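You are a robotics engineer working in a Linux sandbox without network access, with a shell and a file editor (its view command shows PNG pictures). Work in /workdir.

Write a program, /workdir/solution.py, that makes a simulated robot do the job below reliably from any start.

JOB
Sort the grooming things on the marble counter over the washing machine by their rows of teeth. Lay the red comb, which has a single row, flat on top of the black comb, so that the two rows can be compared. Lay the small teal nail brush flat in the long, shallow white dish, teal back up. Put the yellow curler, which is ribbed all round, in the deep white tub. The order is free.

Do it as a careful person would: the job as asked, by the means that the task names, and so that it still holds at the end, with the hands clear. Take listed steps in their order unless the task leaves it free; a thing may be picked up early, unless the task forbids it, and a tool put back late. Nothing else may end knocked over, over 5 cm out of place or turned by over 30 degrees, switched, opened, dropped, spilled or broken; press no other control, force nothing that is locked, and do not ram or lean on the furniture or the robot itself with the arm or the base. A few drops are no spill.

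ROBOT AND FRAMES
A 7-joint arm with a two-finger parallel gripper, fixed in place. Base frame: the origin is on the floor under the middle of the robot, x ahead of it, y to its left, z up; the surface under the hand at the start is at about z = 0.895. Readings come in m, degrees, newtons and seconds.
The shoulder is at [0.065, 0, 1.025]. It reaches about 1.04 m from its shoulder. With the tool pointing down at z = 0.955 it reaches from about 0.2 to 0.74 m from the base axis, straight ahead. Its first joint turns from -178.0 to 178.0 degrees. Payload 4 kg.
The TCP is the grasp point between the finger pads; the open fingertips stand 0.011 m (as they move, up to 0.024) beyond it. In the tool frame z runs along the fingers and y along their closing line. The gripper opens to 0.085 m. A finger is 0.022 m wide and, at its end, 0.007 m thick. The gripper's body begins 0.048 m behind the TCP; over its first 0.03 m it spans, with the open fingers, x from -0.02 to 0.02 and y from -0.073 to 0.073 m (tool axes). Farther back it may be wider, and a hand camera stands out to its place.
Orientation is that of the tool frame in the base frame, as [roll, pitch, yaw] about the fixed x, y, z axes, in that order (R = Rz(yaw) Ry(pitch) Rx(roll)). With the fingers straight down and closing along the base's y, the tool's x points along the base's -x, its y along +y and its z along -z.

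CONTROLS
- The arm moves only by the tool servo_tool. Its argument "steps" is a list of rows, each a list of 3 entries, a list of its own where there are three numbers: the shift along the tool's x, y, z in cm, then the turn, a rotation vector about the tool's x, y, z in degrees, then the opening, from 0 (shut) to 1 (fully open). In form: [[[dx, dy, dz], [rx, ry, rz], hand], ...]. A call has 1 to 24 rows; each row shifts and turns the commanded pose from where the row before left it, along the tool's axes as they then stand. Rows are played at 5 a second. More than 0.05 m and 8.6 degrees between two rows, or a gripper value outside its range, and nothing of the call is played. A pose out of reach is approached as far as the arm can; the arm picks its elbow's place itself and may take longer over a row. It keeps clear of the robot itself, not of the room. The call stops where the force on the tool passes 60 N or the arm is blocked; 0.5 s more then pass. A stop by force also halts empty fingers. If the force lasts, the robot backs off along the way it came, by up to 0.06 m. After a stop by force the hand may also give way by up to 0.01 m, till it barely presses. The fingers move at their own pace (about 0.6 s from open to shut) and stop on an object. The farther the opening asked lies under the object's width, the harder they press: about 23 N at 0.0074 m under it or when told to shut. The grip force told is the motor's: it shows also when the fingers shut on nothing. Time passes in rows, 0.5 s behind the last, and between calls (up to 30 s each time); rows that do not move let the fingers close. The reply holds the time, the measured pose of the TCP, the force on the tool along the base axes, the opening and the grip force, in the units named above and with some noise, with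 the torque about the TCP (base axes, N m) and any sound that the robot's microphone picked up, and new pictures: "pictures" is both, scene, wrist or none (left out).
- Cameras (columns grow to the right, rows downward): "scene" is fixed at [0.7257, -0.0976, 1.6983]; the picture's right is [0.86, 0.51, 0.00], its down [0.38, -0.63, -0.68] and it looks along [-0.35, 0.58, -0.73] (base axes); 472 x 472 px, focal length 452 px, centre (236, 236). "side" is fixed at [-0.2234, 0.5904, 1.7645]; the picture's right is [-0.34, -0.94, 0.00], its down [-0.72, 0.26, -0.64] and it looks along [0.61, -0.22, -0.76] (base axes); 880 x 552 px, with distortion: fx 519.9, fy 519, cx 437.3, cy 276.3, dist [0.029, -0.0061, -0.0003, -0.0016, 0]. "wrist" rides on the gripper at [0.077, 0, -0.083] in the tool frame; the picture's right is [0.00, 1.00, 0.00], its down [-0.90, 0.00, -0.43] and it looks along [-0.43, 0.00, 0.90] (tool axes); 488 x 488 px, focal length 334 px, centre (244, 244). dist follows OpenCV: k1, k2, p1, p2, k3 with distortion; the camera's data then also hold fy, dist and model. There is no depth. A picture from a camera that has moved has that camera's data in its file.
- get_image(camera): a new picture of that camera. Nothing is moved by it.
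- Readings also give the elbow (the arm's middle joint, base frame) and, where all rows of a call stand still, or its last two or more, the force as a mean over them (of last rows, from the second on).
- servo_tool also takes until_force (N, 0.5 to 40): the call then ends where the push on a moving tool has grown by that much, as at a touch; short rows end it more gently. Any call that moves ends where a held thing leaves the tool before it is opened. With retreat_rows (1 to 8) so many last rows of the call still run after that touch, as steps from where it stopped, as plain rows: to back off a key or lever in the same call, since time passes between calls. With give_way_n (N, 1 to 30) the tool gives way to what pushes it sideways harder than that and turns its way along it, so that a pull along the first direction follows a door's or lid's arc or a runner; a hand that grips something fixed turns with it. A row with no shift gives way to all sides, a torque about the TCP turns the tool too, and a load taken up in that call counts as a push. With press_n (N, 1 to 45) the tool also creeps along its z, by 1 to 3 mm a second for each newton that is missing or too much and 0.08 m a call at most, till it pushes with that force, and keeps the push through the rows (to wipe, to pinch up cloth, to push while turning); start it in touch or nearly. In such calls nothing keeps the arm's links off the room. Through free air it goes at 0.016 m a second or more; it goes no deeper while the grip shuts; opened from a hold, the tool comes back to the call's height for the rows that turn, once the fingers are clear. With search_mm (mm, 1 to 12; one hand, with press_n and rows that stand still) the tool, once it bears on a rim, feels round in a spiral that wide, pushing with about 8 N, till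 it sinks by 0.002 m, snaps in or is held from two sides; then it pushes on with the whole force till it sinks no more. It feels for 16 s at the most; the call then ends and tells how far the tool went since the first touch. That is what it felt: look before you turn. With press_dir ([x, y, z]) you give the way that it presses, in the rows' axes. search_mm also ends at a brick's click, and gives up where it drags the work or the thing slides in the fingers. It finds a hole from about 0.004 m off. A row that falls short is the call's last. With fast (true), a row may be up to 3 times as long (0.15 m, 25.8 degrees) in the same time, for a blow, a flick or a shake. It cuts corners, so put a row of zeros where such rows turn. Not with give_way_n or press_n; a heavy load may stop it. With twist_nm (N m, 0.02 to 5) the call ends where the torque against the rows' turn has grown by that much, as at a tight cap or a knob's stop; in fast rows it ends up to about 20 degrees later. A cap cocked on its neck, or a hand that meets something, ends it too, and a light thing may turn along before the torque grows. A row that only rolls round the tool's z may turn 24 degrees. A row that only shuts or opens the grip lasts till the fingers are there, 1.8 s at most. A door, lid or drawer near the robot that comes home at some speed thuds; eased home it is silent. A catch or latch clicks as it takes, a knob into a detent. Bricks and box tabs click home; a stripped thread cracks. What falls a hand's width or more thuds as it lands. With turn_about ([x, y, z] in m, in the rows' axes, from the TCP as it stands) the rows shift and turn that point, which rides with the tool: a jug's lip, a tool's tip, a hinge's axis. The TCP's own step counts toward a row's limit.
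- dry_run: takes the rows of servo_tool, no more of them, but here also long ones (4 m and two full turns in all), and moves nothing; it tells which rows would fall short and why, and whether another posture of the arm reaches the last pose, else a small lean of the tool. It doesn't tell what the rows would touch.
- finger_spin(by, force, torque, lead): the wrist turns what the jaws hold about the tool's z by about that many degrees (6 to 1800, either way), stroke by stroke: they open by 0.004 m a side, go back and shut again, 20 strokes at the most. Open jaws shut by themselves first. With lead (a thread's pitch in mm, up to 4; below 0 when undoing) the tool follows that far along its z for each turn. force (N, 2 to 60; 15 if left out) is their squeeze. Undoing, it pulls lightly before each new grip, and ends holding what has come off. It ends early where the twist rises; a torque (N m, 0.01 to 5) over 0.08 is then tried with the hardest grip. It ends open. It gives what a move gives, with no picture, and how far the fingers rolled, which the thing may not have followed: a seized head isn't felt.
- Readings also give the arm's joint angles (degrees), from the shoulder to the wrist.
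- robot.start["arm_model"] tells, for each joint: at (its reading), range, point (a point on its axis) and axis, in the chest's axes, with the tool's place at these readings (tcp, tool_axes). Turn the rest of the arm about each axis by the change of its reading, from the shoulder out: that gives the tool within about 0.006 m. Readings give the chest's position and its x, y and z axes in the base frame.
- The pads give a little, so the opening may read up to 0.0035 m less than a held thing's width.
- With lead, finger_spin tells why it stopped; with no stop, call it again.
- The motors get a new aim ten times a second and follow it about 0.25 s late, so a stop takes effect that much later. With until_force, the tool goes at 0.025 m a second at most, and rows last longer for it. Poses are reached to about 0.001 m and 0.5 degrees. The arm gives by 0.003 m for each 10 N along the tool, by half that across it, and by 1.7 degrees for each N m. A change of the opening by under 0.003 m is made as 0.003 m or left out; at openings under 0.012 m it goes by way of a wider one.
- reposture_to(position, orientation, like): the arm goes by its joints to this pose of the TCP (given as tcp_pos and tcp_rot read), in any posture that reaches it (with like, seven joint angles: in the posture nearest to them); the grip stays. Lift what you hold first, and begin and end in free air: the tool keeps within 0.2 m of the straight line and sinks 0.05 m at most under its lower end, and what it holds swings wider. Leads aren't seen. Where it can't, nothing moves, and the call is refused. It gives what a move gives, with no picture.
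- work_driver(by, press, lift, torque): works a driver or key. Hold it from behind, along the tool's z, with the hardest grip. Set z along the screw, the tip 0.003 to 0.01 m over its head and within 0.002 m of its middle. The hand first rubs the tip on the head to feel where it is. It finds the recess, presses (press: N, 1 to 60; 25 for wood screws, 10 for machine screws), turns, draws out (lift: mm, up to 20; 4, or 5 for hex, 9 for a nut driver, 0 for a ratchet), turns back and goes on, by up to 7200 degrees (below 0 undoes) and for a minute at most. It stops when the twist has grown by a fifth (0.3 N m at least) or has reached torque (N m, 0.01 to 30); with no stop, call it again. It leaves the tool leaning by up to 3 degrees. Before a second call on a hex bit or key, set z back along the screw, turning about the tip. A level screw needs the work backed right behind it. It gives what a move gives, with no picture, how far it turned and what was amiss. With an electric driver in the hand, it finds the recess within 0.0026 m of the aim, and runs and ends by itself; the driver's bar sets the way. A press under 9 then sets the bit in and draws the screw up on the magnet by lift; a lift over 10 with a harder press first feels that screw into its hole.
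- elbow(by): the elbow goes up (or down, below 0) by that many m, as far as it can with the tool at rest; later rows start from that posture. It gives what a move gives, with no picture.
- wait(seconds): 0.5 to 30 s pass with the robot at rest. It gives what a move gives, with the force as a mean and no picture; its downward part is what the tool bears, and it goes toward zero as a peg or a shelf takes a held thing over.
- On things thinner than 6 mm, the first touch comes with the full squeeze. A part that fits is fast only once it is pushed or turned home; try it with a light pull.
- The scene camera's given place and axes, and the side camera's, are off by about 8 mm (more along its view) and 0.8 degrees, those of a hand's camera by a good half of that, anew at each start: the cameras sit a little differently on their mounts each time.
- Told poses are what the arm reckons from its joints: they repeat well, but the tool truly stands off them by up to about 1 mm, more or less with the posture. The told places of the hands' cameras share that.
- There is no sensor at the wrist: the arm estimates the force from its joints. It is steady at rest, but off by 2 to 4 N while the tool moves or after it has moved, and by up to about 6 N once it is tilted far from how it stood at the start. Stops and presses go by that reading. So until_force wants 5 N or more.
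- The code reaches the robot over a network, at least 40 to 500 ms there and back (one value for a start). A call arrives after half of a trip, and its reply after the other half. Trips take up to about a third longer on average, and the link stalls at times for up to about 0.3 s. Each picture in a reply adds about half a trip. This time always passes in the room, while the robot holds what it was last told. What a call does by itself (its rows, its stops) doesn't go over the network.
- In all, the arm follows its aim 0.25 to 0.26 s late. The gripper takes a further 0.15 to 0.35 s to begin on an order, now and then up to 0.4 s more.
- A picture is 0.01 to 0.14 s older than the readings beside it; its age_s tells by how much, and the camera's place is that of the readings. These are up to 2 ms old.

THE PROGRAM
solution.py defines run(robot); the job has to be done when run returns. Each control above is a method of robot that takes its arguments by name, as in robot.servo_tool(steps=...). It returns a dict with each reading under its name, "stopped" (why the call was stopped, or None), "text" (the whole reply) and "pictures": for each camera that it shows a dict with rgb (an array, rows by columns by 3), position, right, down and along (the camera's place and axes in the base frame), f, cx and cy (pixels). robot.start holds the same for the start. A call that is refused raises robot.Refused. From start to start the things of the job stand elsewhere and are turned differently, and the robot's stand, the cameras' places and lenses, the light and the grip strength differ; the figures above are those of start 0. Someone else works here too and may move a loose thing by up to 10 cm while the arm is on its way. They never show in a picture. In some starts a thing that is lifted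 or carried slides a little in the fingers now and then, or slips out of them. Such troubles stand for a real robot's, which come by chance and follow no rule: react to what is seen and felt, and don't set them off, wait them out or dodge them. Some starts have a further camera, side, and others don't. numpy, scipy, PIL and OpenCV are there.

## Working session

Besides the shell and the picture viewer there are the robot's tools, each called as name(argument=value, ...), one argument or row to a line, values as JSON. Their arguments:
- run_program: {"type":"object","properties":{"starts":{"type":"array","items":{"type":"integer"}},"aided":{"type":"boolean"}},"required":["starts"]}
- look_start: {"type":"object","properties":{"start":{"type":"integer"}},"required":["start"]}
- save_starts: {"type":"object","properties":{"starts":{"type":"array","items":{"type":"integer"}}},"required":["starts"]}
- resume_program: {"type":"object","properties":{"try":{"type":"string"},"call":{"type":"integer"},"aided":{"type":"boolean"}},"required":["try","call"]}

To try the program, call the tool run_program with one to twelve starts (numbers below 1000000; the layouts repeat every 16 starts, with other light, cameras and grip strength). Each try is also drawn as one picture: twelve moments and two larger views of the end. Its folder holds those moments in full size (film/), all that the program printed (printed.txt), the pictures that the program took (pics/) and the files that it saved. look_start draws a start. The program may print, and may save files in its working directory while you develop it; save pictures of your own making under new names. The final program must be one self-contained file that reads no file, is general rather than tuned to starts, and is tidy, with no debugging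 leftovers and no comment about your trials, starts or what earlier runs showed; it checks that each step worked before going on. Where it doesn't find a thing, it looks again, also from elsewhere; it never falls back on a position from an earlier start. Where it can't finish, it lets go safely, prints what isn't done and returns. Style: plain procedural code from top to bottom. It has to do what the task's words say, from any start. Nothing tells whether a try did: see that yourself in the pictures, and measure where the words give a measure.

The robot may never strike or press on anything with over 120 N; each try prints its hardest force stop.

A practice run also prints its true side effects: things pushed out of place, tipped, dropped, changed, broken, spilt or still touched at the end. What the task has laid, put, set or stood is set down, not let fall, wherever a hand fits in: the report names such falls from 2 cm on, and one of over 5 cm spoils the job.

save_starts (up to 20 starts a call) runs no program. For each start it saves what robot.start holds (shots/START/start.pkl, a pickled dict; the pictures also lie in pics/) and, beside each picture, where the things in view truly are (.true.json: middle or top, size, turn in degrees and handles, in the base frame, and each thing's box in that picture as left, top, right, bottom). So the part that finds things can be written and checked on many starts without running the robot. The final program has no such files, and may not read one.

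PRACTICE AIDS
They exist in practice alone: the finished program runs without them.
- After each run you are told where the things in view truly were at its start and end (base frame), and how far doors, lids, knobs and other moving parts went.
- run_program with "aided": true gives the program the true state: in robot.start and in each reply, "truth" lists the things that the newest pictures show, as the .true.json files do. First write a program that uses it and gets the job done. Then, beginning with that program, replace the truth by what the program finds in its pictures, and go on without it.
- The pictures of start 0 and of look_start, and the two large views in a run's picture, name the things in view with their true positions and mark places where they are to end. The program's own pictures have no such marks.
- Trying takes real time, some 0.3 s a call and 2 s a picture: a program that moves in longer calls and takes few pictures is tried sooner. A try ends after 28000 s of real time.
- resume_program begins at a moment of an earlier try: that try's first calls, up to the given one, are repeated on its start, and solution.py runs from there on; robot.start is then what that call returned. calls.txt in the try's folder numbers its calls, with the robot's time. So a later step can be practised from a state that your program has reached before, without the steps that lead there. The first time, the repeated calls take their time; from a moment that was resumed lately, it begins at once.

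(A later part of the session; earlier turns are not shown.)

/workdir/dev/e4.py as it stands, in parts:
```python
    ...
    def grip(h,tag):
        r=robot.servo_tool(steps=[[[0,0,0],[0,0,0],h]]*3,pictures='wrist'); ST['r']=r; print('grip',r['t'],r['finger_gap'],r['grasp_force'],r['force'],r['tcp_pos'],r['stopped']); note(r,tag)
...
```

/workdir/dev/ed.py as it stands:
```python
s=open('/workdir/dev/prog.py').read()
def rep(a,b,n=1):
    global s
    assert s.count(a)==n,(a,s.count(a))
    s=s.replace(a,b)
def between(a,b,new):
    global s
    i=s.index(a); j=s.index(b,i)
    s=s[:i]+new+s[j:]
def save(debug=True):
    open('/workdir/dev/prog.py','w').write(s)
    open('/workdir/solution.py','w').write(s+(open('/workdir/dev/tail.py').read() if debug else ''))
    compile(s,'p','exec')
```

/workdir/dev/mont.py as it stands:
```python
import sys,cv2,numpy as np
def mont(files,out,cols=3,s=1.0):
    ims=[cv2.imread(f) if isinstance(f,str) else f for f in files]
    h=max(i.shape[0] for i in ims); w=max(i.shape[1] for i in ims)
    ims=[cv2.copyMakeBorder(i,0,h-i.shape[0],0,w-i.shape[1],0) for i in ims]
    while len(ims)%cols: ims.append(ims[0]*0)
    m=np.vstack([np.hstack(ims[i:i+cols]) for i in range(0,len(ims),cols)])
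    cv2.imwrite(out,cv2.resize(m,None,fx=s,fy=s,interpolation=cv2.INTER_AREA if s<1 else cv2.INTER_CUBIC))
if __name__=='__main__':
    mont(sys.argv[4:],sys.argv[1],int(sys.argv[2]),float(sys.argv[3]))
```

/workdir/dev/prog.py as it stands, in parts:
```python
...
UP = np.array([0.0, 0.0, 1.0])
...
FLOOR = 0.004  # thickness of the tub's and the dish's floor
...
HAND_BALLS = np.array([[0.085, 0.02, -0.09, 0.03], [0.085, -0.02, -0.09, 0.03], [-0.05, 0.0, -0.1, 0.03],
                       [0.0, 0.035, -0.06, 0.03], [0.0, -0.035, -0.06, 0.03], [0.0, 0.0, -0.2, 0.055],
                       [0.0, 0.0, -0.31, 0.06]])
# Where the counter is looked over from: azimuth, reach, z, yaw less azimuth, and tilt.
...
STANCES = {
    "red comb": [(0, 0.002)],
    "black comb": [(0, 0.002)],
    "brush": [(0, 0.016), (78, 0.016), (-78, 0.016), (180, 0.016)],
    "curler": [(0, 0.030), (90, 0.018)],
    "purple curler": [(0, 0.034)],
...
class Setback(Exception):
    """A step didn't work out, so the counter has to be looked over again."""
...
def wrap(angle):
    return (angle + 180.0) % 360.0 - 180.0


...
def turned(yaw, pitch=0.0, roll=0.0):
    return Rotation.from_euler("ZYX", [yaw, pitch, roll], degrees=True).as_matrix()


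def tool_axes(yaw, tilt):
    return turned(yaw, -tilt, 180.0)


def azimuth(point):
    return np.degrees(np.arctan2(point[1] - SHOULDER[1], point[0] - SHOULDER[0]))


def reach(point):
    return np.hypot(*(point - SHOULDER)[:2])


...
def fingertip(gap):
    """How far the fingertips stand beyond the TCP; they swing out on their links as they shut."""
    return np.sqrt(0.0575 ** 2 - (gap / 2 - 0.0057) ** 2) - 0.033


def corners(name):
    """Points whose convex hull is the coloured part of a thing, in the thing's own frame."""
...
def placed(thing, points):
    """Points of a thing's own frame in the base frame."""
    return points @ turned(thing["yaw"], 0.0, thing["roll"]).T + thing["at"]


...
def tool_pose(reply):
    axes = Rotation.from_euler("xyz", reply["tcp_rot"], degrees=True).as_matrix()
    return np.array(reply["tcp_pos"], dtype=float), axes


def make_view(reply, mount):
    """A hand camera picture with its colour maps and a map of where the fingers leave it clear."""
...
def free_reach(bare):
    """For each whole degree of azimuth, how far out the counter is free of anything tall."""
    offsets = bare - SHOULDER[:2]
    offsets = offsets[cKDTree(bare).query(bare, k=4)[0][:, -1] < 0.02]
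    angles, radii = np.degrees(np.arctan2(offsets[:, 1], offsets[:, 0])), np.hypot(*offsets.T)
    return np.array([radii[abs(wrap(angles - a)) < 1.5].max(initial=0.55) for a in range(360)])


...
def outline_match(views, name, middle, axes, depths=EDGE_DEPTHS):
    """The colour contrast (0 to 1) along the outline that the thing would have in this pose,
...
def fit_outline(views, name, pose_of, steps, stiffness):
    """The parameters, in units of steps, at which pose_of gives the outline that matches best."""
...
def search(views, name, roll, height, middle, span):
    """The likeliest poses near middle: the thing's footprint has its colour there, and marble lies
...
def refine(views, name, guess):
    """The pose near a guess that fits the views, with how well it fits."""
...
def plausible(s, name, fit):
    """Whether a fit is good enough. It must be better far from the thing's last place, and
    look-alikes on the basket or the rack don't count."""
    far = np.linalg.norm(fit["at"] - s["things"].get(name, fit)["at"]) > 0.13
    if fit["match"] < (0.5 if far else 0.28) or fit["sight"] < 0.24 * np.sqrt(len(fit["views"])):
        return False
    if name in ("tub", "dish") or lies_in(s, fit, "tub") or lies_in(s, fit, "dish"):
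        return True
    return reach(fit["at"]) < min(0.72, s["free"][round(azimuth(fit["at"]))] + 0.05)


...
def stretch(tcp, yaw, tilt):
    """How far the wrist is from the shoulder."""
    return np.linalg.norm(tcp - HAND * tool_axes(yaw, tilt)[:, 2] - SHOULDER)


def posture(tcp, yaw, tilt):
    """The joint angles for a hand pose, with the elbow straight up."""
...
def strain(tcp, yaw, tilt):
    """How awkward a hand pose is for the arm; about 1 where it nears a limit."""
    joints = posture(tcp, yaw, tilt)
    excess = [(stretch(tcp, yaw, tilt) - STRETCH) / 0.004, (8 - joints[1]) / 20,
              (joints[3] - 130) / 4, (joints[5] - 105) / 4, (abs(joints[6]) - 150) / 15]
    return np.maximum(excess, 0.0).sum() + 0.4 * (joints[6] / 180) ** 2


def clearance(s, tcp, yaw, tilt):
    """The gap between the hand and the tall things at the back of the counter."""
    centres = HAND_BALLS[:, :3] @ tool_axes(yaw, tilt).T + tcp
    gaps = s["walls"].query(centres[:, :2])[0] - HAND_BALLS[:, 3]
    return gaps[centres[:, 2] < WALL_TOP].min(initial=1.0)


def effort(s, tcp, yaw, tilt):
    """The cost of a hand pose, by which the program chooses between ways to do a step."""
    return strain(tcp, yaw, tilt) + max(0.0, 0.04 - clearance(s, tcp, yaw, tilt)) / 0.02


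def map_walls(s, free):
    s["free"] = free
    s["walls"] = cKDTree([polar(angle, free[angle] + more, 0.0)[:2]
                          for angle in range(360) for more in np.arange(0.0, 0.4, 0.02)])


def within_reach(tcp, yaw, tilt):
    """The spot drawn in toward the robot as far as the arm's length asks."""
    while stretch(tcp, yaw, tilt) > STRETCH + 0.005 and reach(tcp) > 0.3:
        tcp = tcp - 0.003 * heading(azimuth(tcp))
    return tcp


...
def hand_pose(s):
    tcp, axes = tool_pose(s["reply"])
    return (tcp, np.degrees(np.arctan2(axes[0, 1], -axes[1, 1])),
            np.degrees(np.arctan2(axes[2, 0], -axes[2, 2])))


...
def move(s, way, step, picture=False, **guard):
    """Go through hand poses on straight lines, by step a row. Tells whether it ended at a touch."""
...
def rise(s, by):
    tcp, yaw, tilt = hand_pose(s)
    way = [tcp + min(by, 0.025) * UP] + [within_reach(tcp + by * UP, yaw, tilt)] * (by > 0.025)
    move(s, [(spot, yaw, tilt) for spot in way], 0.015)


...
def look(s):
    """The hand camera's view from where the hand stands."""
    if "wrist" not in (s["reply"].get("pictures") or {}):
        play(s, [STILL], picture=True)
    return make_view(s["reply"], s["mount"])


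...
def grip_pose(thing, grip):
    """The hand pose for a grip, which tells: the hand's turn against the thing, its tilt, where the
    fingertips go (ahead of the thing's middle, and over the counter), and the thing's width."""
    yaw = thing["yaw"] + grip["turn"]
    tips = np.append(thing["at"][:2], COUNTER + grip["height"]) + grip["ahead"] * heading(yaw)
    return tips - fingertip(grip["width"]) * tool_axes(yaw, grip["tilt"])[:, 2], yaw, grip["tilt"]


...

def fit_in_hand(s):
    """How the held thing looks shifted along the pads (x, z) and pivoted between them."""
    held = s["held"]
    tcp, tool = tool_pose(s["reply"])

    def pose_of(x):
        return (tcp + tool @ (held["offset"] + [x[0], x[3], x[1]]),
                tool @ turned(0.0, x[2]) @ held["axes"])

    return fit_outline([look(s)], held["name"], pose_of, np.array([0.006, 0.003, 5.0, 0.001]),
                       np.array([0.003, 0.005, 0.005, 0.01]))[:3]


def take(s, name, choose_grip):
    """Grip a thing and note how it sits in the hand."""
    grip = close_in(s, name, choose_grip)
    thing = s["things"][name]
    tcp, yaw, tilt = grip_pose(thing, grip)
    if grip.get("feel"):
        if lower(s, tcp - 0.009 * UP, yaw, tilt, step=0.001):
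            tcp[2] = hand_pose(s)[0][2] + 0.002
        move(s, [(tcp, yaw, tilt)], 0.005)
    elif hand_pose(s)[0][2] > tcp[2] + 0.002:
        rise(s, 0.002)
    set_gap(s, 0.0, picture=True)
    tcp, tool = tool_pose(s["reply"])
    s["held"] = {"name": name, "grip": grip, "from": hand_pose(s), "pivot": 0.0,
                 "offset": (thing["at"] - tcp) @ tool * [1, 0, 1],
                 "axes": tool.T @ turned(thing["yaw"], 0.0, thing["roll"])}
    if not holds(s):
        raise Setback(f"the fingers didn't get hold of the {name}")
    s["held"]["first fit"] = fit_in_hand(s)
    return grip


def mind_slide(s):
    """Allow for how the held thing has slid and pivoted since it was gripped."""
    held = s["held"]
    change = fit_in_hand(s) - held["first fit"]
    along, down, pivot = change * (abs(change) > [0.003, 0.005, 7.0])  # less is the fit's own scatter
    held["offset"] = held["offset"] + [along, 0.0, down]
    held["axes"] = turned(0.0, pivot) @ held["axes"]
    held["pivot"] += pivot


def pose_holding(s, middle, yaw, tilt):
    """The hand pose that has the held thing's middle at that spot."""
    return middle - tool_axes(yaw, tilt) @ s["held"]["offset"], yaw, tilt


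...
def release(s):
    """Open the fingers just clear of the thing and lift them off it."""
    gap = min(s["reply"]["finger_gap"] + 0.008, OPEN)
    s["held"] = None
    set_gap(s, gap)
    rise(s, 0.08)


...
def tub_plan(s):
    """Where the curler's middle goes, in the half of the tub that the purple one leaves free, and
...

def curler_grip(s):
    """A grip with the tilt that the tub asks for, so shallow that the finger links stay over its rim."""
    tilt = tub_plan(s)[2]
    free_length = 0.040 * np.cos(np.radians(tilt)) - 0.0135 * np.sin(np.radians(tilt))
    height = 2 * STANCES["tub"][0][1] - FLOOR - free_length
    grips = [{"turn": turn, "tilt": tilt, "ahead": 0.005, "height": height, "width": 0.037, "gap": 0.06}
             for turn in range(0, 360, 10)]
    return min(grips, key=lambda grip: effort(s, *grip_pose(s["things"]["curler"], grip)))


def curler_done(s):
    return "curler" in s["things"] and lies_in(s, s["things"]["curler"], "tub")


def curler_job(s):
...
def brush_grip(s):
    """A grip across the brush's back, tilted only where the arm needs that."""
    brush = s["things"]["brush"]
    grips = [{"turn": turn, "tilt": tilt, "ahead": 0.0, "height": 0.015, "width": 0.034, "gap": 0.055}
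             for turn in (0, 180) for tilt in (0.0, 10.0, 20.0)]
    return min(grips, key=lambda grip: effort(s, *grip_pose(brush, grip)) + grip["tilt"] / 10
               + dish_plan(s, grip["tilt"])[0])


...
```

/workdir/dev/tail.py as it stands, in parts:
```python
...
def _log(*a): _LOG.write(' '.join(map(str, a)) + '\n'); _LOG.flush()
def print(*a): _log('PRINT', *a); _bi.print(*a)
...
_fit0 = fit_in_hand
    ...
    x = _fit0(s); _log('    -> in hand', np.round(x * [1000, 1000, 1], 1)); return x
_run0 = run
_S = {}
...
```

View /workdir/runs/013_start57/film.png

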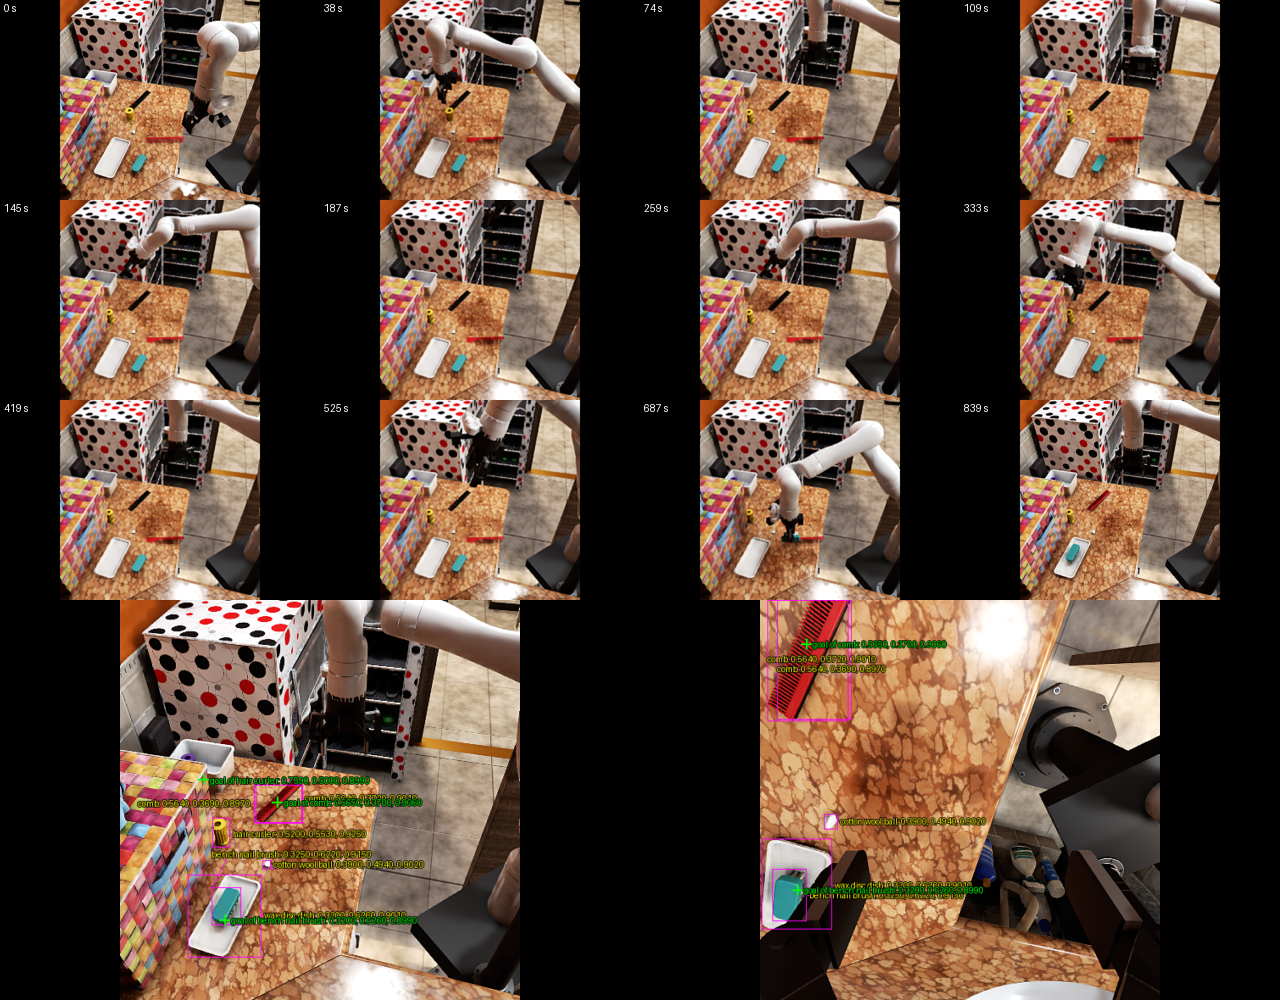

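```bash
cd /workdir; cat > /tmp/v.py <<'E'
import pickle,sys,numpy as np
sys.path.insert(0,'dev')
from mont import mont
import prog as P
R,m,f=pickle.load(open('runs/013_start57/log2.pkl','rb'))
print(np.round(f[30:70],2))
for i in (7,8,16,24):
    v=P.make_view(R[i],m)
    for st in P.STANCES['curler']:
        for g in P.search([v],'curler',*st,np.array([.52,.55,0]),.18):
            t=P.refine([v],'curler',g); print(i,st,np.round(t['at'],4),round(t['match'],2),round(t['sight'],2),round(P.reach(t['at']),4),round(P.azimuth(t['at'])))
R2,m2,f2=pickle.load(open('runs/013_start49/log2.pkl','rb'))
idx=[i for i,r in enumerate(R2) if r['tag'].startswith('brush_job>_topple')]
print(idx)
ims=[R[i]['pictures']['wrist']['rgb'][...,::-1] for i in (7,8,16)]+[R2[i]['pictures']['wrist']['rgb'][...,::-1] for i in idx[-3:]]
mont(ims,'/tmp/m.png',3,1.0)
E
python3 /tmp/v.py; grep -E "brush|PRINT" runs/013_start49/trace.txt | cut -c1-170 | sed 's/  */ /g' | head -14
```

```text
[0.79 0.79 0.79 0.78 0.78 0.77 0.78 0.78 0.78 0.79 0.81 0.89 0.89 0.93
 0.97 0.97 0.97 0.94 0.98 0.98 0.98 0.74 0.72 0.72 0.72 0.7  0.7  0.71
 0.73 0.74 0.74 0.74 0.7  0.76 0.76 0.76 0.76 0.77 0.77 0.77]
7 (0, 0.03) [0.5208 0.5526 0.925 ] 0.74 0.67 0.7196 50
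7 (90, 0.018) [0.5224 0.566  0.913 ] 0.29 0.52 0.7308 51
8 (0, 0.03) [0.522 0.555 0.925] 0.62 1.0 0.7222 50
8 (90, 0.018) [0.517  0.5459 0.913 ] 0.26 1.0 0.7119 50
16 (0, 0.03) [0.5206 0.5553 0.925 ] 0.63 1.0 0.7214 50
16 (90, 0.018) [0.5284 0.5608 0.913 ] 0.25 1.0 0.7307 50
24 (0, 0.03) [0.5214 0.5531 0.925 ] 0.66 1.0 0.7203 50
24 (90, 0.018) [0.5308 0.5552 0.913 ] 0.25 1.0 0.7279 50
[24, 25]
 -> brush [0.2444 0.4413] yaw69.5 roll0 m0.88 s3.60 2.3s
PRINT Setback: TEST toppled curler
 -> brush [0.2446 0.4412] yaw69.2 roll0 m0.89 s3.42 2.1s
t142 brush_job>_topple>take>close_in>travel n22 [0.2446 0.4433 1.0318] rel1 tilt0 gap0.0851 J[65 24 -4 78 2 78 0] F[3.0, -0.6, -1.4] PIC24 
 -> brush [0.2442 0.4398] yaw69.5 roll0 m0.88 s1.00 0.4s
t145 brush_job>_topple>take>close_in>lower n11 [0.2445 0.4408 0.9839] rel2 tilt-0 gap0.0550 J[64 26 -4 84 2 70 1] F[0.9, -0.6, -0.1] PIC25 
 -> brush [0.1632 0.4108] yaw73.6 roll180 m0.38 s0.33 0.5s
PRINT Setback: the brush no longer lies as it did
 -> brush [0.1745 0.4192] yaw71.1 roll0 m0.88 s4.32 2.0s
t188 brush_job>brush_job>inspect>travel n17 [0.1747 0.4182 1.0361] rel-60 tilt0 gap0.0851 J[ 51 21 -34 86 12 76 -71] F[0.3, -0.1, 0.2] PIC32 
 -> brush [0.1741 0.4188] yaw71.7 roll0 m0.78 s1.00 0.4s
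t192 brush_job>brush_job>take>close_in>travel n14 [0.1736 0.4193 1.0335] rel-3 tilt-0 gap0.0851 J[ 43 25 -48 86 19 78 -21] F[2.6, -1.0, -0.1] PIC33 
 -> brush [0.1743 0.4178] yaw70.9 roll0 m0.88 s1.00 0.4s
t196 brush_job>brush_job>take>close_in>lower n12 [0.1744 0.4182 0.9829] rel-4 tilt-0 gap0.0550 J[ 43 28 -47 92 21 70 -23] F[1.1, -0.8, -1.4] PIC34 
```

View /tmp/m.png

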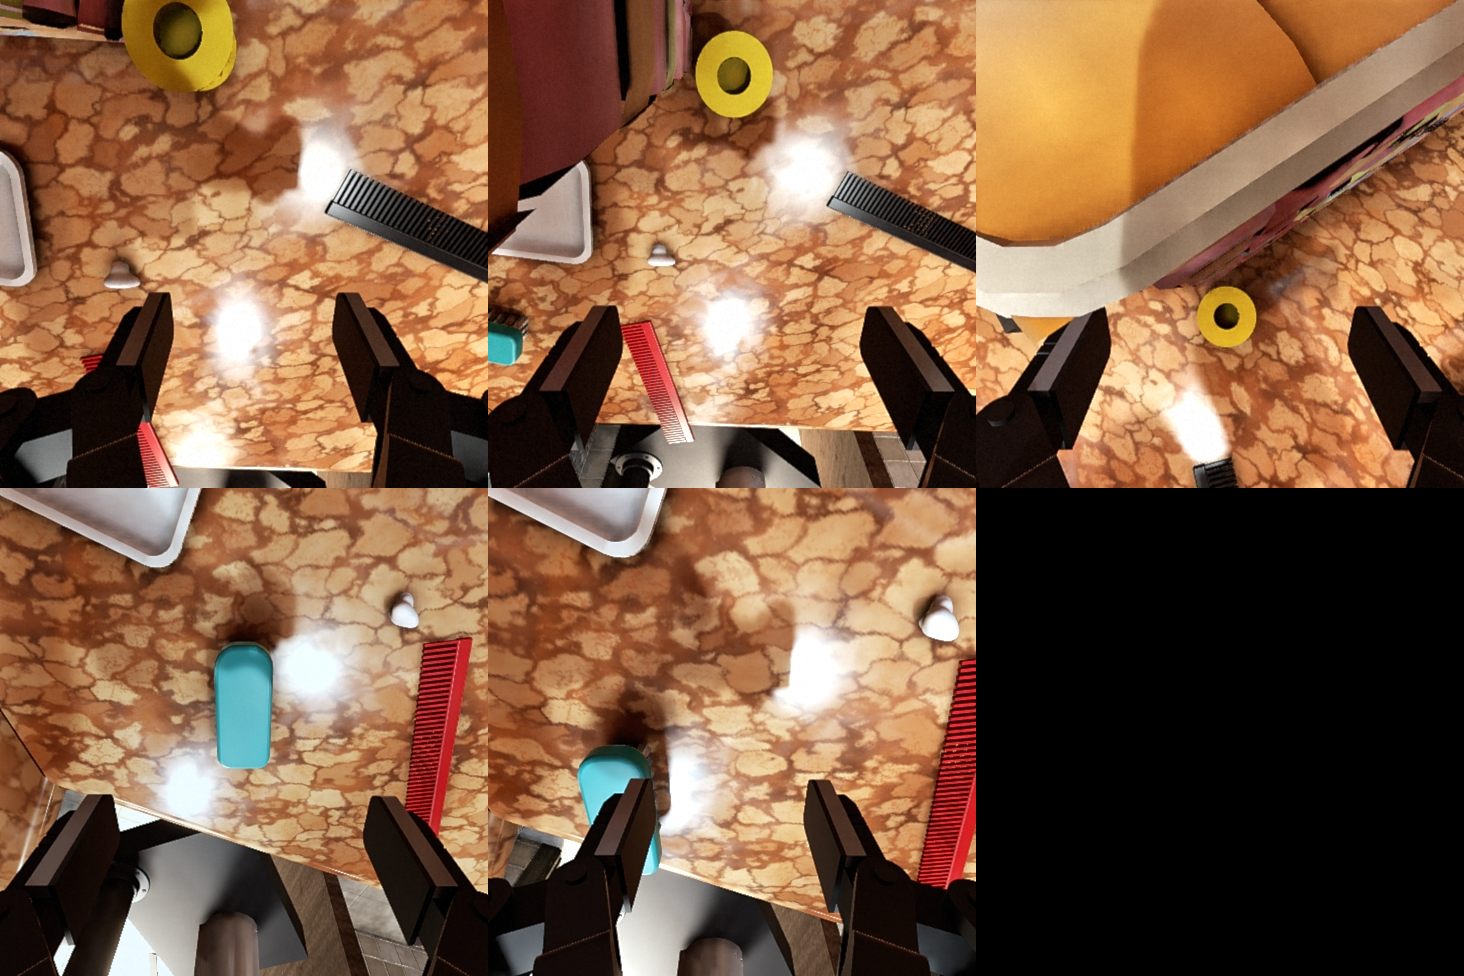

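```bash
cd /workdir; ls shots | tr '\n' ' '; ls shots/1 shots/1/pics; python3 - <<'E'
import json,glob
d=json.load(open(glob.glob('/workdir/shots/1/pics/*scene.true.json')[0]))
print(type(d), d if not isinstance(d,list) else [ {k:v for k,v in x.items() if k!='box'} for x in d][:14])
E
```

```text
0 1 10 11 12 13 14 15 16 17 18 19 2 20 22 23 26 27 28 29 3 31 32 33 34 35 36 38 39 4 42 5 6 7 8 9 shots/1:
pics
start.pkl

shots/1/pics:
000_scene.json
000_scene.png
000_scene.true.json
000_side.json
000_side.png
000_side.true.json
000_wrist.json
000_wrist.png
000_wrist.true.json
<class 'dict'> {'time_s': 0.0, 'things': [{'name': 'comb', 'centre': [0.361, 0.348, 0.897], 'size': [0.17, 0.03, 0.004], 'yaw': -104.0, 'tilt': 0, 'foot_top_z': [0.895, 0.899], 'box': [207, 252, 280, 279]}, {'name': 'comb', 'centre': [0.533, 0.326, 0.897], 'size': [0.17, 0.03, 0.004], 'yaw': -101.0, 'tilt': 0, 'foot_top_z': [0.895, 0.899], 'box': [182, 203, 249, 228]}, {'name': 'bench nail brush', 'centre': [0.246, 0.441, 0.911], 'size': [0.08, 0.034, 0.032], 'yaw': 70.0, 'tilt': 0, 'foot_top_z': [0.895, 0.927], 'box': [215, 303, 254, 326]}, {'name': 'wax disc dish', 'top': [0.199, 0.621, 0.899], 'size': [0.166, 0.068], 'yaw': -45.0}, {'name': 'hair curler', 'centre': [0.436, 0.265, 0.925], 'size': [0.038, 0.036, 0.06], 'yaw': -37.0, 'tilt': 0, 'foot_top_z': [0.895, 0.955], 'box': [249, 208, 266, 237]}, {'name': 'white plastic tub', 'top': [0.707, 0.481, 0.899], 'size': [0.099, 0.134], 'yaw': -45.0}, {'name': 'cotton wool ball', 'centre': [0.355, 0.459, 0.902], 'corners': [[0.36, 0.468, 0.898], [0.348, 0.464, 0.906], [0.35, 0.454, 0.9], [0.361, 0.448, 0.901]], 'top_z': 0.91, 'box': [198, 281, 206, 289]}, {'name': 'washing machine programme dial', 'centre': [0.304, 0.225, 0.757], 'handles': [[0.299, 0.22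, 0.757]], 'moves': 'turns', 'axis': [0.71, 0.71, 0.0], 'pivot': [0.311, 0.232, 0.757], 'now': 0.0, 'shut_open': [0.0, 270.0]}, {'name': 'wax disc dish', 'centre': [0.199, 0.621, 0.901], 'size': [0.18, 0.082, 0.012], 'yaw': -45.0, 'tilt': 0, 'foot_top_z': [0.895, 0.907], 'box': [128, 331, 200, 428]}]}
```

```bash
cd /workdir; cat > dev/lay.py <<'E'
import json,glob,numpy as np
def layout(n):
    T={}
    for f in glob.glob(f'/workdir/shots/{n}/pics/*.true.json')+glob.glob(f'/workdir/shots/{n+16}/pics/*.true.json')+glob.glob(f'/workdir/shots/{n+32}/pics/*.true.json'):
        for t in json.load(open(f))['things']:
            p=t.get('centre',t.get('top')); k=t['name']
            T.setdefault(k,[])
            if not any(np.hypot(p[0]-q[0][0],p[1]-q[0][1])<0.01 for q in T[k]): T[k].append((p,t.get('yaw'),t.get('size')))
    return T
def uv(p): return np.array([(p[0]+p[1])/2**.5,(p[1]-p[0])/2**.5])
if __name__=='__main__':
    for n in range(16):
        T=layout(n); cb=uv(T['cotton wool ball'][0][0]); sh=cb-uv([0.355,0.459])
        print(n,np.round(sh,2),' | '.join(k[:8]+' '+' '.join(str(np.round(uv(q[0])-sh,2))+str(q[1]) for q in T[k]) for k in ('comb','hair curler','bench nail brush','wax disc dish','white plastic tub') if k in T))
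    for k in layout(2): print(k,layout(2)[k][0])
E
python3 dev/lay.py | sed 's/  */ /g'
```

```text
0 [-0. -0.05] comb [0.52 0.08]120.0 [ 0.56 -0.16]12.0 | hair cur [ 0.45 -0.03]-91.0 | bench na [0.51 0.23]125.0 | wax disc [0.58 0.37]-45.0 | white pl [ 0.84 -0.08]-45.0
1 [0. 0.] comb [ 0.5 -0.01]-104.0 [ 0.61 -0.15]-101.0 | hair cur [ 0.5 -0.12]-37.0 | bench na [0.49 0.14]70.0 | wax disc [0.58 0.3 ]-45.0 | white pl [ 0.84 -0.16]-45.0
2 [-0.1 0. ] comb [0.44 0.08]105.0 [ 0.62 -0.08]-12.0 | hair cur [ 0.52 -0.09]83.0 | bench na [0.54 0.14]-75.0 | wax disc [0.58 0.32]-45.0 | white pl [ 0.84 -0.14]-45.0
3 [ 0.05 -0. ] comb [0.48 0.09]58.0 [ 0.54 -0.05]-62.0 | hair cur [ 0.43 -0.12]-1.0 | bench na [0.39 0.19]-81.0 | wax disc [0.58 0.32]-45.0 | white pl [ 0.84 -0.14]-45.0
4 [-0.05 0. ] comb [0.41 0.04]138.0 [ 0.63 -0.1 ]22.0 | hair cur [ 0.48 -0.05]71.0 [ 0.88 -0.11]-45.0 | bench na [0.53 0.19]-17.0 | wax disc [0.58 0.35]-45.0 | white pl [ 0.84 -0.11]-45.0Traceback (most recent call last):
  File "/workdir/dev/lay.py", line 13, in <module>
    T=layout(n); cb=uv(T['cotton wool ball'][0][0]); sh=cb-uv([0.355,0.459])
                       ~^^^^^^^^^^^^^^^^^^^^
KeyError: 'cotton wool ball'
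```

```bash
cd /workdir; python3 - <<'E'
import re
s=open('dev/lay.py').read()
s=s[:s.index("if __name__")]+'''def shift(T):
    ref={'cotton wool ball':[0.355,0.459],'washing machine programme dial':[0.304,0.225],'washing machine half load key':[0.139,0.396],'right woven basket lid':[0.446,0.768],'towel radiator return valve':[0.672,0.659]}
    for k in ref:
        if k in T: return np.round((uv(T[k][0][0])-uv(ref[k]))/0.05)*0.05
if __name__=='__main__':
    for n in range(16):
        T=layout(n); sh=shift(T)
        print(n,np.round(sh,2),' | '.join(k[:5]+' '+' '.join(str(np.round(uv(q[0])-sh,2))+str(q[1]) for q in T[k]) for k in ('comb','hair curler','bench nail brush','wax disc dish','white plastic tub') if k in T))
    A={}
    for n in range(16):
        T=layout(n)
        for k in T: A.setdefault(k,(np.round(uv(T[k][0][0])-shift(T),3),T[k][0][0][2],T[k][0][1:]))
    for k in A: print(k,A[k])
'''
open('dev/lay.py','w').write(s)
E
python3 dev/lay.py | sed 's/  */ /g'
```

```text
0 [-0. -0.05] comb [0.52 0.08]120.0 [ 0.56 -0.16]12.0 | hair [ 0.45 -0.03]-91.0 | bench [0.51 0.23]125.0 | wax d [0.58 0.37]-45.0 | white [ 0.84 -0.08]-45.0
1 [0. 0.] comb [ 0.5 -0.01]-104.0 [ 0.61 -0.15]-101.0 | hair [ 0.5 -0.12]-37.0 | bench [0.49 0.14]70.0 | wax d [0.58 0.3 ]-45.0 | white [ 0.84 -0.16]-45.0
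2 [-0.1 0. ] comb [0.44 0.08]105.0 [ 0.62 -0.08]-12.0 | hair [ 0.52 -0.09]83.0 | bench [0.54 0.14]-75.0 | wax d [0.58 0.32]-45.0 | white [ 0.84 -0.14]-45.0
3 [ 0.05 -0. ] comb [0.48 0.09]58.0 [ 0.54 -0.05]-62.0 | hair [ 0.43 -0.12]-1.0 | bench [0.39 0.19]-81.0 | wax d [0.58 0.32]-45.0 | white [ 0.84 -0.14]-45.0
4 [-0.05 0. ] comb [0.41 0.04]138.0 [ 0.63 -0.1 ]22.0 | hair [ 0.48 -0.05]71.0 [ 0.88 -0.11]-45.0 | bench [0.53 0.2 ]-17.0 | wax d [0.58 0.35]-45.0 | white [ 0.84 -0.11]-45.0
5 [-0.05 -0. ] comb [ 0.43 -0.11]-159.0 [ 0.54 -0.22]-110.0 | hair [0.53 0.07]-43.0 | bench [0.43 0.23]159.0 | wax d [0.6 0.23]155.0
6 [0. 0.] comb [ 0.41 -0.07]-53.0 [ 0.61 -0.19]-69.0 | hair [ 0.4 -0.22]-103.0 | bench [0.43 0.18]-31.0 | wax d [0.54 0.2 ]151.0 | white [ 0.8 -0.23]-45.0
7 [0. 0.] comb [ 0.51 -0.01]33.0 [ 0.51 -0.11]-143.0 | hair [ 0.5 -0.23]1.0 | bench [0.45 0.11]103.0 | wax d [0.56 0.18]135.0 | white [ 0.84 -0.19]-45.0Traceback (most recent call last):
  File "/workdir/dev/lay.py", line 18, in <module>
    print(n,np.round(sh,2),' | '.join(k[:5]+' '+' '.join(str(np.round(uv(q[0])-sh,2))+str(q[1]) for q in T[k]) for k in ('comb','hair curler','bench nail brush','wax disc dish','white plastic tub') if k in T))
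            ~~~~~~~~^^^^^^
    return _wrapfunc(a, 'round', decimals=decimals, out=out)
    return _wrapit(obj, method, *args, **kwds)
    result = getattr(arr, method)(*args, **kwds)
TypeError: unsupported operand type(s) for *: 'NoneType' and 'float'
```

```bash
cd /workdir; cat > dev/mc.py <<'E'
import sys,numpy as np
sys.path.insert(0,'/workdir/dev')
import prog as P
from multiprocessing import Pool
def xy(u,v): return np.array([(u-v)/2**.5,(u+v)/2**.5])
def UV(p): p=np.asarray(p); return np.stack([(p[...,0]+p[...,1])/2**.5,(p[...,1]-p[...,0])/2**.5],-1)
def hand_pts(gap):
    pts=[]
    def box(x0,x1,y0,y1,z0,z1):
        for x in np.linspace(x0,x1,4):
            for y in np.linspace(y0,y1,5):
                for z in np.linspace(z0,z1,4): pts.append((x,y,z))
    box(.04,.1,-.035,.035,-.11,-.07); box(-.065,-.03,-.02,.02,-.12,-.08)
    w=gap/2+0.03
    box(-.02,.02,-w,w,-.078,-.04); box(-.011,.011,-gap/2-.008,gap/2+.008,-.03,P.fingertip(gap))
    for z in np.linspace(-.08,-.33,8):
        for a in range(0,360,30): pts.append((.045*np.cos(np.radians(a)),.045*np.sin(np.radians(a)),z))
    return np.array(pts)
def dist(boxes,pts,sh):
    q=np.column_stack([UV(pts)-sh,pts[:,2]]); best={}
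    for k,(lo,hi) in boxes.items():
        d=np.maximum(np.array(lo)-q,q-np.array(hi))
        best[k]=np.where((d<0).all(1),d.max(1),np.linalg.norm(np.maximum(d,0),axis=1)).min()
    k=min(best,key=best.get); return best[k],k
def one(a):
    name,seed=a; r=np.random.default_rng(seed)
    sh=np.array([r.choice([-.1,-.05,0,0,.05]),r.choice([0,0,-.05])])
    tu,tv=r.choice([.84,.84,.84,.8]),r.uniform(-.23,-.08)
    boxes={'basket':((.69,.035,.8),(1.1,.45,1.16)),'rack':((.65,-.9,0),(1.1,-.322,1.243)),'tub':((tu-.079,tv-.062,.8),(tu+.079,tv+.062,.973))}
    def th(u,v,z,yaw): return {'at':np.append(xy(u+sh[0],v+sh[1]),z),'yaw':yaw,'roll':0,'views':[]}
    g=np.array([(u,v) for u in np.arange(.37,.98,.008) for v in np.arange(-.28,.5,.008)])
    ok=~((g[:,0]>.68)&(g[:,1]>.02))&~((g[:,0]>tu-.09)&(abs(g[:,1]-tv)<.08))
    s={'things':{'tub':th(tu,tv,.934,45.),'purple curler':th(tu+.04,tv,.929,0),'dish':th(.58,r.uniform(.2,.37),.901,-45.),
       'black comb':th(r.uniform(.51,.63),r.uniform(-.22,-.05),.897,r.uniform(0,360))},'views':[]}
    P.map_walls(s,P.free_reach(np.array([xy(u+sh[0],v+sh[1]) for u,v in g[ok]])))
    rng={'curler':(.40,.62,-.23,.07,.925,.02),'red comb':(.41,.53,-.11,.09,.897,.0),'brush':(.39,.55,.11,.28,.911,.02)}[name]
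    while 1:
        d,an=r.uniform(.05,.1),r.uniform(0,7)
        u,v=r.uniform(*rng[:2])+d*np.cos(an),r.uniform(*rng[2:4])+d*np.sin(an)
        t=th(u,v,rng[4],r.uniform(0,360)*(name!='curler')); c=P.placed(t,P.corners(name))
        if dist(boxes,c,sh)[0]>.01 and u>.375 and v>-.275 and np.linalg.norm(t['at']-s['things']['black comb']['at'])>.07: break
    s['things'][name]=t
    P.bare_share=lambda *a:1.0
    try: grip={'curler':P.curler_grip,'red comb':P.comb_grip,'brush':P.brush_grip}[name](s)
    except P.Setback: return None
    tcp,yaw,tilt=P.grip_pose(t,grip)
    res=[]
    for up,gap in ((0.1,P.OPEN),(0.05,grip['gap']),(0,grip['gap'])):
        p=P.within_reach(tcp+up*P.UP,yaw,tilt) if up else tcp
        res.append(dist(boxes,hand_pts(gap)@P.tool_axes(yaw,tilt).T+p,sh))
    w=min(res); J=P.posture(tcp,yaw,tilt)
    return w[0],w[1],P.stretch(tcp,yaw,tilt),J,u,v,sh,P.wrap(yaw-P.azimuth(tcp)),tilt,res.index(w)
if __name__=='__main__':
    with Pool(4) as p:
        for name in sys.argv[2:] or ('curler','red comb','brush'):
            R=[x for x in p.map(one,[(name,i) for i in range(int(sys.argv[1]))]) if x]
            bad=[x for x in R if x[0]<0.003 or x[2]>.73 or x[3][3]>142 or x[3][5]>118 or abs(x[3][6])>172]
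            print(name,len(R),'hit',sum(x[0]<0 for x in R),'far',sum(x[2]>.73 for x in R),'bad',len(bad))
            for x in bad[:12]: print('   ',round(x[0],3),x[1],'st',x[9],round(x[2],3),np.round(x[3]).astype(int),'uv',round(x[4],2),round(x[5],2),x[6],'rel',round(x[7]),'tilt',x[8])
E
nproc; time OMP_NUM_THREADS=1 python3 dev/mc.py 400
```

```text
2
curler 400 hit 8 far 0 bad 13
    0.002 basket st 0 0.635 [ 38  45   0  61 -27  81 108] uv 0.62 0.03 [0. 0.] rel 88 tilt 27
    0.001 basket st 0 0.528 [ 40  28   0  89 -11  53  46] uv 0.68 -0.04 [-0.1  0. ] rel 35 tilt 14
    0.001 tub st 2 0.537 [ 37  29   0  87   5  51 -20] uv 0.69 -0.14 [-0.1  0. ] rel -15 tilt 14
    0.002 basket st 0 0.546 [ 58  33   0  85  31  51 -75] uv 0.64 0.01 [ 0.   -0.05] rel -46 tilt 28
    -0.012 rack st 0 0.564 [ 23  33   0  81   9  50 -27] uv 0.64 -0.26 [-0.05 -0.05] rel -19 tilt 18
    0.002 basket st 1 0.583 [ 57  37   0  76  22  47 -50] uv 0.66 0.01 [0.05 0.  ] rel -30 tilt 27
    -0.021 basket st 0 0.528 [ 62  28   0  89  13  55 -59] uv 0.66 0.06 [-0.1  0. ] rel -46 tilt 14
    -0.006 basket st 0 0.552 [ 60  34   0  84  34  51 -79] uv 0.65 0.03 [ 0.   -0.05] rel -47 tilt 30
    -0.01 basket st 0 0.534 [ 52  31   0  88  11  33 -19] uv 0.69 0.0 [0. 0.] rel -9 tilt 29
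    -0.014 rack st 0 0.606 [ 24  38   0  70  14  66 -69] uv 0.62 -0.27 [-0.05 -0.05] rel -57 tilt 14
    -0.019 basket st 1 0.599 [ 44  39   0  72 -23  62  75] uv 0.65 0.06 [0. 0.] rel 56 tilt 22
    -0.023 basket st 1 0.564 [ 44  35   0  81 -31  51  73] uv 0.66 0.08 [0. 0.] rel 44 tilt 29
red comb 400 hit 2 far 0 bad 2
    -0.012 basket st 0 0.623 [46 44  0 65  0 71 24] uv 0.59 -0.04 [0. 0.] rel 24 tilt 0.0
    -0.019 basket st 0 0.604 [54 41  0 70  0 69 20] uv 0.6 0.04 [0. 0.] rel 20 tilt 0.0
brush 400 hit 9 far 0 bad 12
    -0.022 basket st 0 0.641 [66 45  0 59  0 76  5] uv 0.61 0.17 [0. 0.] rel 5 tilt 0.0
    -0.046 basket st 1 0.697 [58 56  0 38  0 87 28] uv 0.64 0.11 [0.05 0.  ] rel 28 tilt 0.0
    -0.028 basket st 0 0.57 [ 72  35   0  79   0  66 -13] uv 0.61 0.19 [-0.1  0. ] rel -13 tilt 0.0
    -0.008 basket st 0 0.599 [71 39  0 72  0 70  5] uv 0.59 0.2 [-0.05  0.  ] rel 5 tilt 0.0
    -0.028 basket st 0 0.677 [72 51  0 47  0 82  2] uv 0.61 0.25 [0. 0.] rel 2 tilt 0.0
    0.002 basket st 0 0.6 [ 64  39   0  71   0  70 137] uv 0.62 0.19 [-0.05 -0.05] rel 137 tilt 0.0
    0.002 basket st 0 0.549 [ 64  32   0  85   0  64 147] uv 0.62 0.12 [-0.1  0. ] rel 147 tilt 0.0
    -0.03 basket st 0 0.633 [60 44  0 62  0 74 16] uv 0.62 0.16 [ 0.   -0.05] rel 16 tilt 0.0
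    -0.012 basket st 0 0.681 [ 54  52   0  45   0  83 113] uv 0.63 0.1 [ 0.05 -0.05] rel 113 tilt 0.0
    -0.011 basket st 0 0.568 [  68   34    0   80    0   66 -128] uv 0.63 0.16 [-0.1  0. ] rel -128 tilt 0.0
    0.056 basket st 0 0.603 [  77   39    0   71    0   70 -173] uv 0.57 0.25 [-0.05  0.  ] rel -173 tilt 0.0
    -0.037 basket st 1 0.69 [ 73  54   0  41   0  85 -21] uv 0.62 0.26 [0. 0.] rel -21 tilt 0.0
real	0m53.938s
user	1m46.313s
sys	0m0.132s
```

```bash
cd /workdir/dev; cat > /tmp/e.py <<'E'
import sys; sys.path.insert(0,'/workdir/dev')
from ed import *
rep("min(0.72, s[\"free\"]","min(0.77, s[\"free\"]")
rep("""[0.0, 0.035, -0.06, 0.03], [0.0, -0.035, -0.06, 0.03], [0.0, 0.0, -0.2, 0.055],
                       [0.0, 0.0, -0.31, 0.06]])""","""[0.0, 0.045, -0.06, 0.028], [0.0, -0.045, -0.06, 0.028], [0.0, 0.035, 0.0, 0.012],
                       [0.0, -0.035, 0.0, 0.012], [0.0, 0.0, -0.2, 0.055], [0.0, 0.0, -0.31, 0.06]])""")
rep("max(0.0, 0.04 - clearance(s, tcp, yaw, tilt)) / 0.02","(max(0.0, 0.04 - clearance(s, tcp, yaw, tilt)) / 0.023) ** 2")
rep("(abs(joints[6]) - 150) / 15]","(abs(joints[6]) - 150) / 15,\n              (abs(joints[6]) - 168) / 4]")
between("def curler_grip(","def curler_done(",'''def curler_grip(s):
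    """A grip with at least the tilt that the tub asks for, and so shallow that the finger links stay
    over the tub's rim."""
    least = tub_plan(s)[2]
    grips = []
    for tilt in range(least, 45, 6):
        free_length = 0.040 * np.cos(np.radians(tilt)) - 0.0135 * np.sin(np.radians(tilt))
        height = 2 * STANCES["tub"][0][1] - FLOOR - free_length
        grips += [{"turn": turn, "tilt": tilt, "ahead": 0.005, "height": height, "width": 0.037, "gap": 0.06}
                  for turn in range(0, 360, 10)]
    return min(grips, key=lambda grip: effort(s, *grip_pose(s["things"]["curler"], grip)) + grip["tilt"] / 15)


''')
rep("for tilt in (0.0, 10.0, 20.0)]","for tilt in (0.0, 10.0, 20.0, 30.0)]")
save()
E
python3 /tmp/e.py; cd ..; OMP_NUM_THREADS=1 python3 dev/mc.py 400
```

```text
curler 400 hit 0 far 0 bad 1
    0.001 tub st 2 0.459 [ 13  28   0 104 -61  47 110] uv 0.69 -0.14 [-0.1  0. ] rel 46 tilt 44
red comb 400 hit 0 far 0 bad 0
brush 400 hit 3 far 0 bad 3
    -0.046 basket st 1 0.697 [58 56  0 38  0 87 28] uv 0.64 0.11 [0.05 0.  ] rel 28 tilt 0.0
    -0.012 basket st 0 0.681 [ 54  52   0  45   0  83 113] uv 0.63 0.1 [ 0.05 -0.05] rel 113 tilt 0.0
    -0.008 basket st 0 0.535 [ 63  31   0  88 -10  57  63] uv 0.63 0.16 [-0.1  0. ] rel 52 tilt 10.0
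```

```bash
cd /workdir; cat > dev/inhand.py <<'E'
import pickle,sys,numpy as np
sys.path.insert(0,'/workdir/dev')
from mont import mont
def show(run,tags,out='/tmp/m.png',cols=3,scale=1.0):
    R,m,f=pickle.load(open(f'/workdir/runs/{run}/log2.pkl','rb'))
    idx=[i for i,r in enumerate(R) if any(r['tag'].endswith(t) for t in tags)] if isinstance(tags[0],str) else tags
    print(idx); mont([R[i]['pictures']['wrist']['rgb'][...,::-1] for i in idx],out,cols,scale)
if __name__=='__main__':
    a=sys.argv[2:]
    show(sys.argv[1],[int(x) for x in a] if a[0].isdigit() else a)
E
python3 dev/inhand.py 013_start52 'comb_job>take>set_gap' 'comb_job>carry'; grep -E "comb" runs/013_start52/trace.txt | cut -c1-170 | sed 's/  */ /g' | tail -16
```

```text
[59, 60]
t401 comb_job>take>close_in n2 [0.2507 0.2649 0.9689] rel84 tilt0 gap0.0444 J[ -3 24 -76 112 26 64 55] F[-1.1, 0.6, 0.6] 
t404 comb_job>take>close_in>lower n10 [0.2495 0.2655 0.9239] rel84 tilt-0 gap0.0444 J[ 3 27 -70 117 31 57 50] F[1.2, 1.0, 0.2] PIC58 
 -> red comb [0.2287 0.2852] yaw138.3 roll0 m0.79 s0.73 0.2s
t408 comb_job>take>lower n15 [0.2501 0.2666 0.9171] rel84 tilt-0 gap0.0444 J[ 4 28 -68 118 32 56 49] F[0.9, 0.4, 1.4] stopped in row 11: the force on the tool chang
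t409 comb_job>take n2 [0.2499 0.265 0.9191] rel84 tilt-0 gap0.0444 J[ 4 27 -69 118 31 56 49] F[1.0, 0.5, 0.6] 
t411 comb_job>take>set_gap n3 [0.2496 0.2652 0.9192] rel84 tilt0 gap0.0300 J[ 3 28 -69 118 31 56 50] F[0.8, 0.7, 0.4] PIC59 
t418 comb_job>carry n26 [0.4731 0.2835 0.9468] rel-12 tilt0 gap0.0300 J[ 16 34 -31 83 18 68 -27] F[-0.6, 0.0, 0.2] PIC60 
 -> black comb [0.4846 0.341 ] yaw22.2 roll0 m0.85 s0.51 0.3s
t421 comb_job>carry n6 [0.4621 0.3314 0.9434] rel-17 tilt0 gap0.0300 J[ 22 37 -30 79 19 69 -32] F[0.3, -0.1, 0.5] 
t423 comb_job>set_down>lower n4 [0.4621 0.3323 0.9288] rel-18 tilt0 gap0.0300 J[ 23 38 -29 80 19 67 -32] F[0.3, 0.2, 1.1] 
t426 comb_job>set_down>lower n14 [0.4627 0.332 0.9231] rel-17 tilt0 gap0.0300 J[ 23 38 -29 81 19 66 -32] F[0.1, 0.5, 2.0] stopped in row 11: the force on the tool c
t428 comb_job>set_down>release>set_gap n3 [0.4616 0.3321 0.923 ] rel-17 tilt0 gap0.0379 J[ 23 38 -29 81 19 66 -32] F[0.4, 0.2, 1.2] 
t430 comb_job>set_down>release>rise n7 [0.4621 0.3319 1.0032] rel-17 tilt0 gap0.0379 J[ 23 34 -30 72 16 78 -29] F[-0.2, -0.3, 0.8] 
t434 comb_job>inspect>travel n11 [0.4848 0.3409 1.0164] rel-60 tilt-0 gap0.0852 J[ 29 35 -18 64 10 82 -67] F[0.1, 1.4, 1.0] PIC61 
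 -> red comb [0.4888 0.3442] yaw22.4 roll0 m0.83 s1.00 0.2s
 -> red comb [0.4881 0.3435] yaw22.2 roll0 m0.77 s5.02 1.6s
```

View /tmp/m.png

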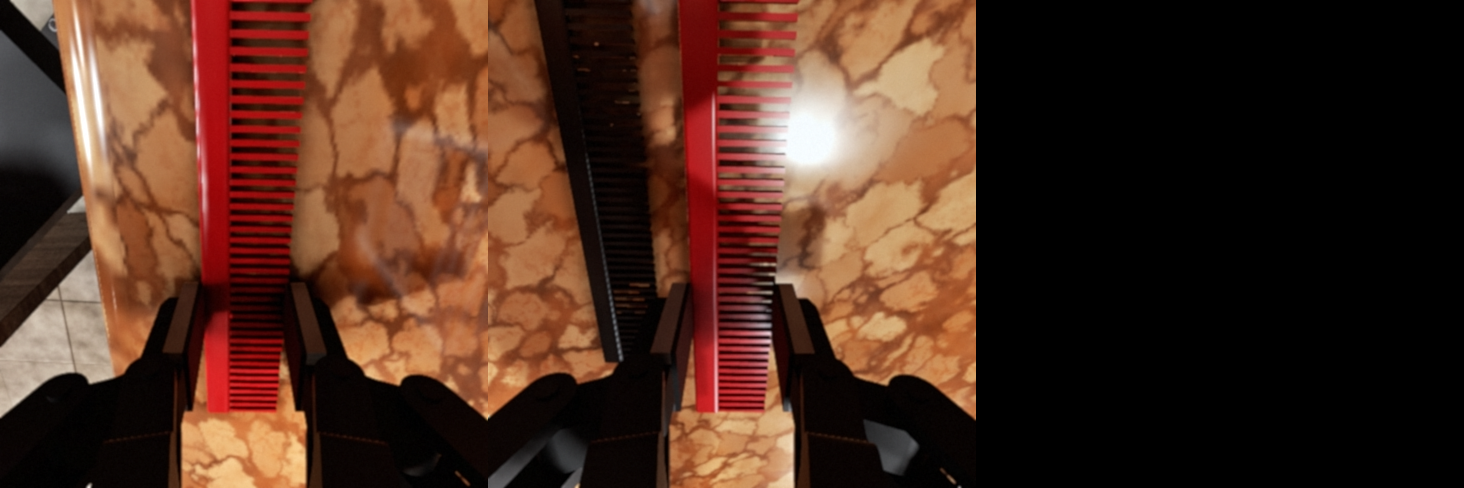

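```bash
cd /workdir/dev; cat > /tmp/e.py <<'E'
import sys; sys.path.insert(0,'/workdir/dev')
from ed import *
between("def fit_in_hand(","def take(",'''def fit_in_hand(s, start):
    """How the held thing looks shifted along the pads (x, z), pivoted between them and set off to
    one side, and by how much that fits better than start."""
    held, views = s["held"], [look(s)]
    tcp, tool = tool_pose(s["reply"])

    def pose_of(change):
        along, down, pivot, aside = start + change
        return tcp + tool @ (held["offset"] + [along, aside, down]), tool @ turned(0.0, pivot) @ held["axes"]

    change = fit_outline(views, held["name"], pose_of, np.array([0.006, 0.003, 5.0, 0.001]),
                         np.array([0.004, 0.008, 0.008, 0.01]))
    new, old = [outline_match(views, held["name"], *pose_of(x))[0] for x in (change, 0.0)]
    return change, new - old


''')
rep('''s["held"]["first fit"] = fit_in_hand(s)''','''s["held"]["first fit"] = fit_in_hand(s, np.zeros(4))[0]''')
between("def mind_slide(","def pose_holding(",'''def mind_slide(s):
    """Allow for how the held thing has slid and pivoted since it was gripped, where that clearly shows."""
    held = s["held"]
    (along, down, pivot, _), gain = fit_in_hand(s, held["first fit"])
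    if gain > 0.08:
        held["offset"] = held["offset"] + [along, 0.0, down]
        held["axes"] = turned(0.0, pivot) @ held["axes"]
        held["pivot"] += pivot


''')
save()
E
python3 /tmp/e.py; python3 - <<'E'
s=open('/workdir/dev/tail.py').read()
a=s.index("def fit_in_hand(s):"); b=s.index("_run0 = run")
s=s[:a]+'''def fit_in_hand(s, start):
    x, g = _fit0(s, start); _log('    -> in hand', np.round(x[:3] * [1000, 1000, 1], 1), f'{g:.2f}'); return x, g
'''+s[b:]
open('/workdir/dev/tail.py','w').write(s)
E
cd ..; cat > dev/hack2.py <<'E'

_did = set()
_cj0 = curler_job
def curler_job(s):
    if 'c' not in _did:
        _did.add('c')
        g = dict(curler_grip(s), tilt=-20.0, height=0.04, ahead=0.0)
        g['turn'] = azimuth(s['things']['curler']['at']) + 30
        take(s, 'curler', lambda s: g)
        tcp, yaw, tilt = hand_pose(s)
        rise(s, 0.02)
        move(s, [(tcp + 0.005 * UP, yaw, 45.0)], 0.01)
        release(s)
        raise Setback('TEST toppled curler')
    return _cj0(s)
E
cat dev/prog.py dev/tail.py dev/hack2.py > solution.py
```

```text
(no output)
```

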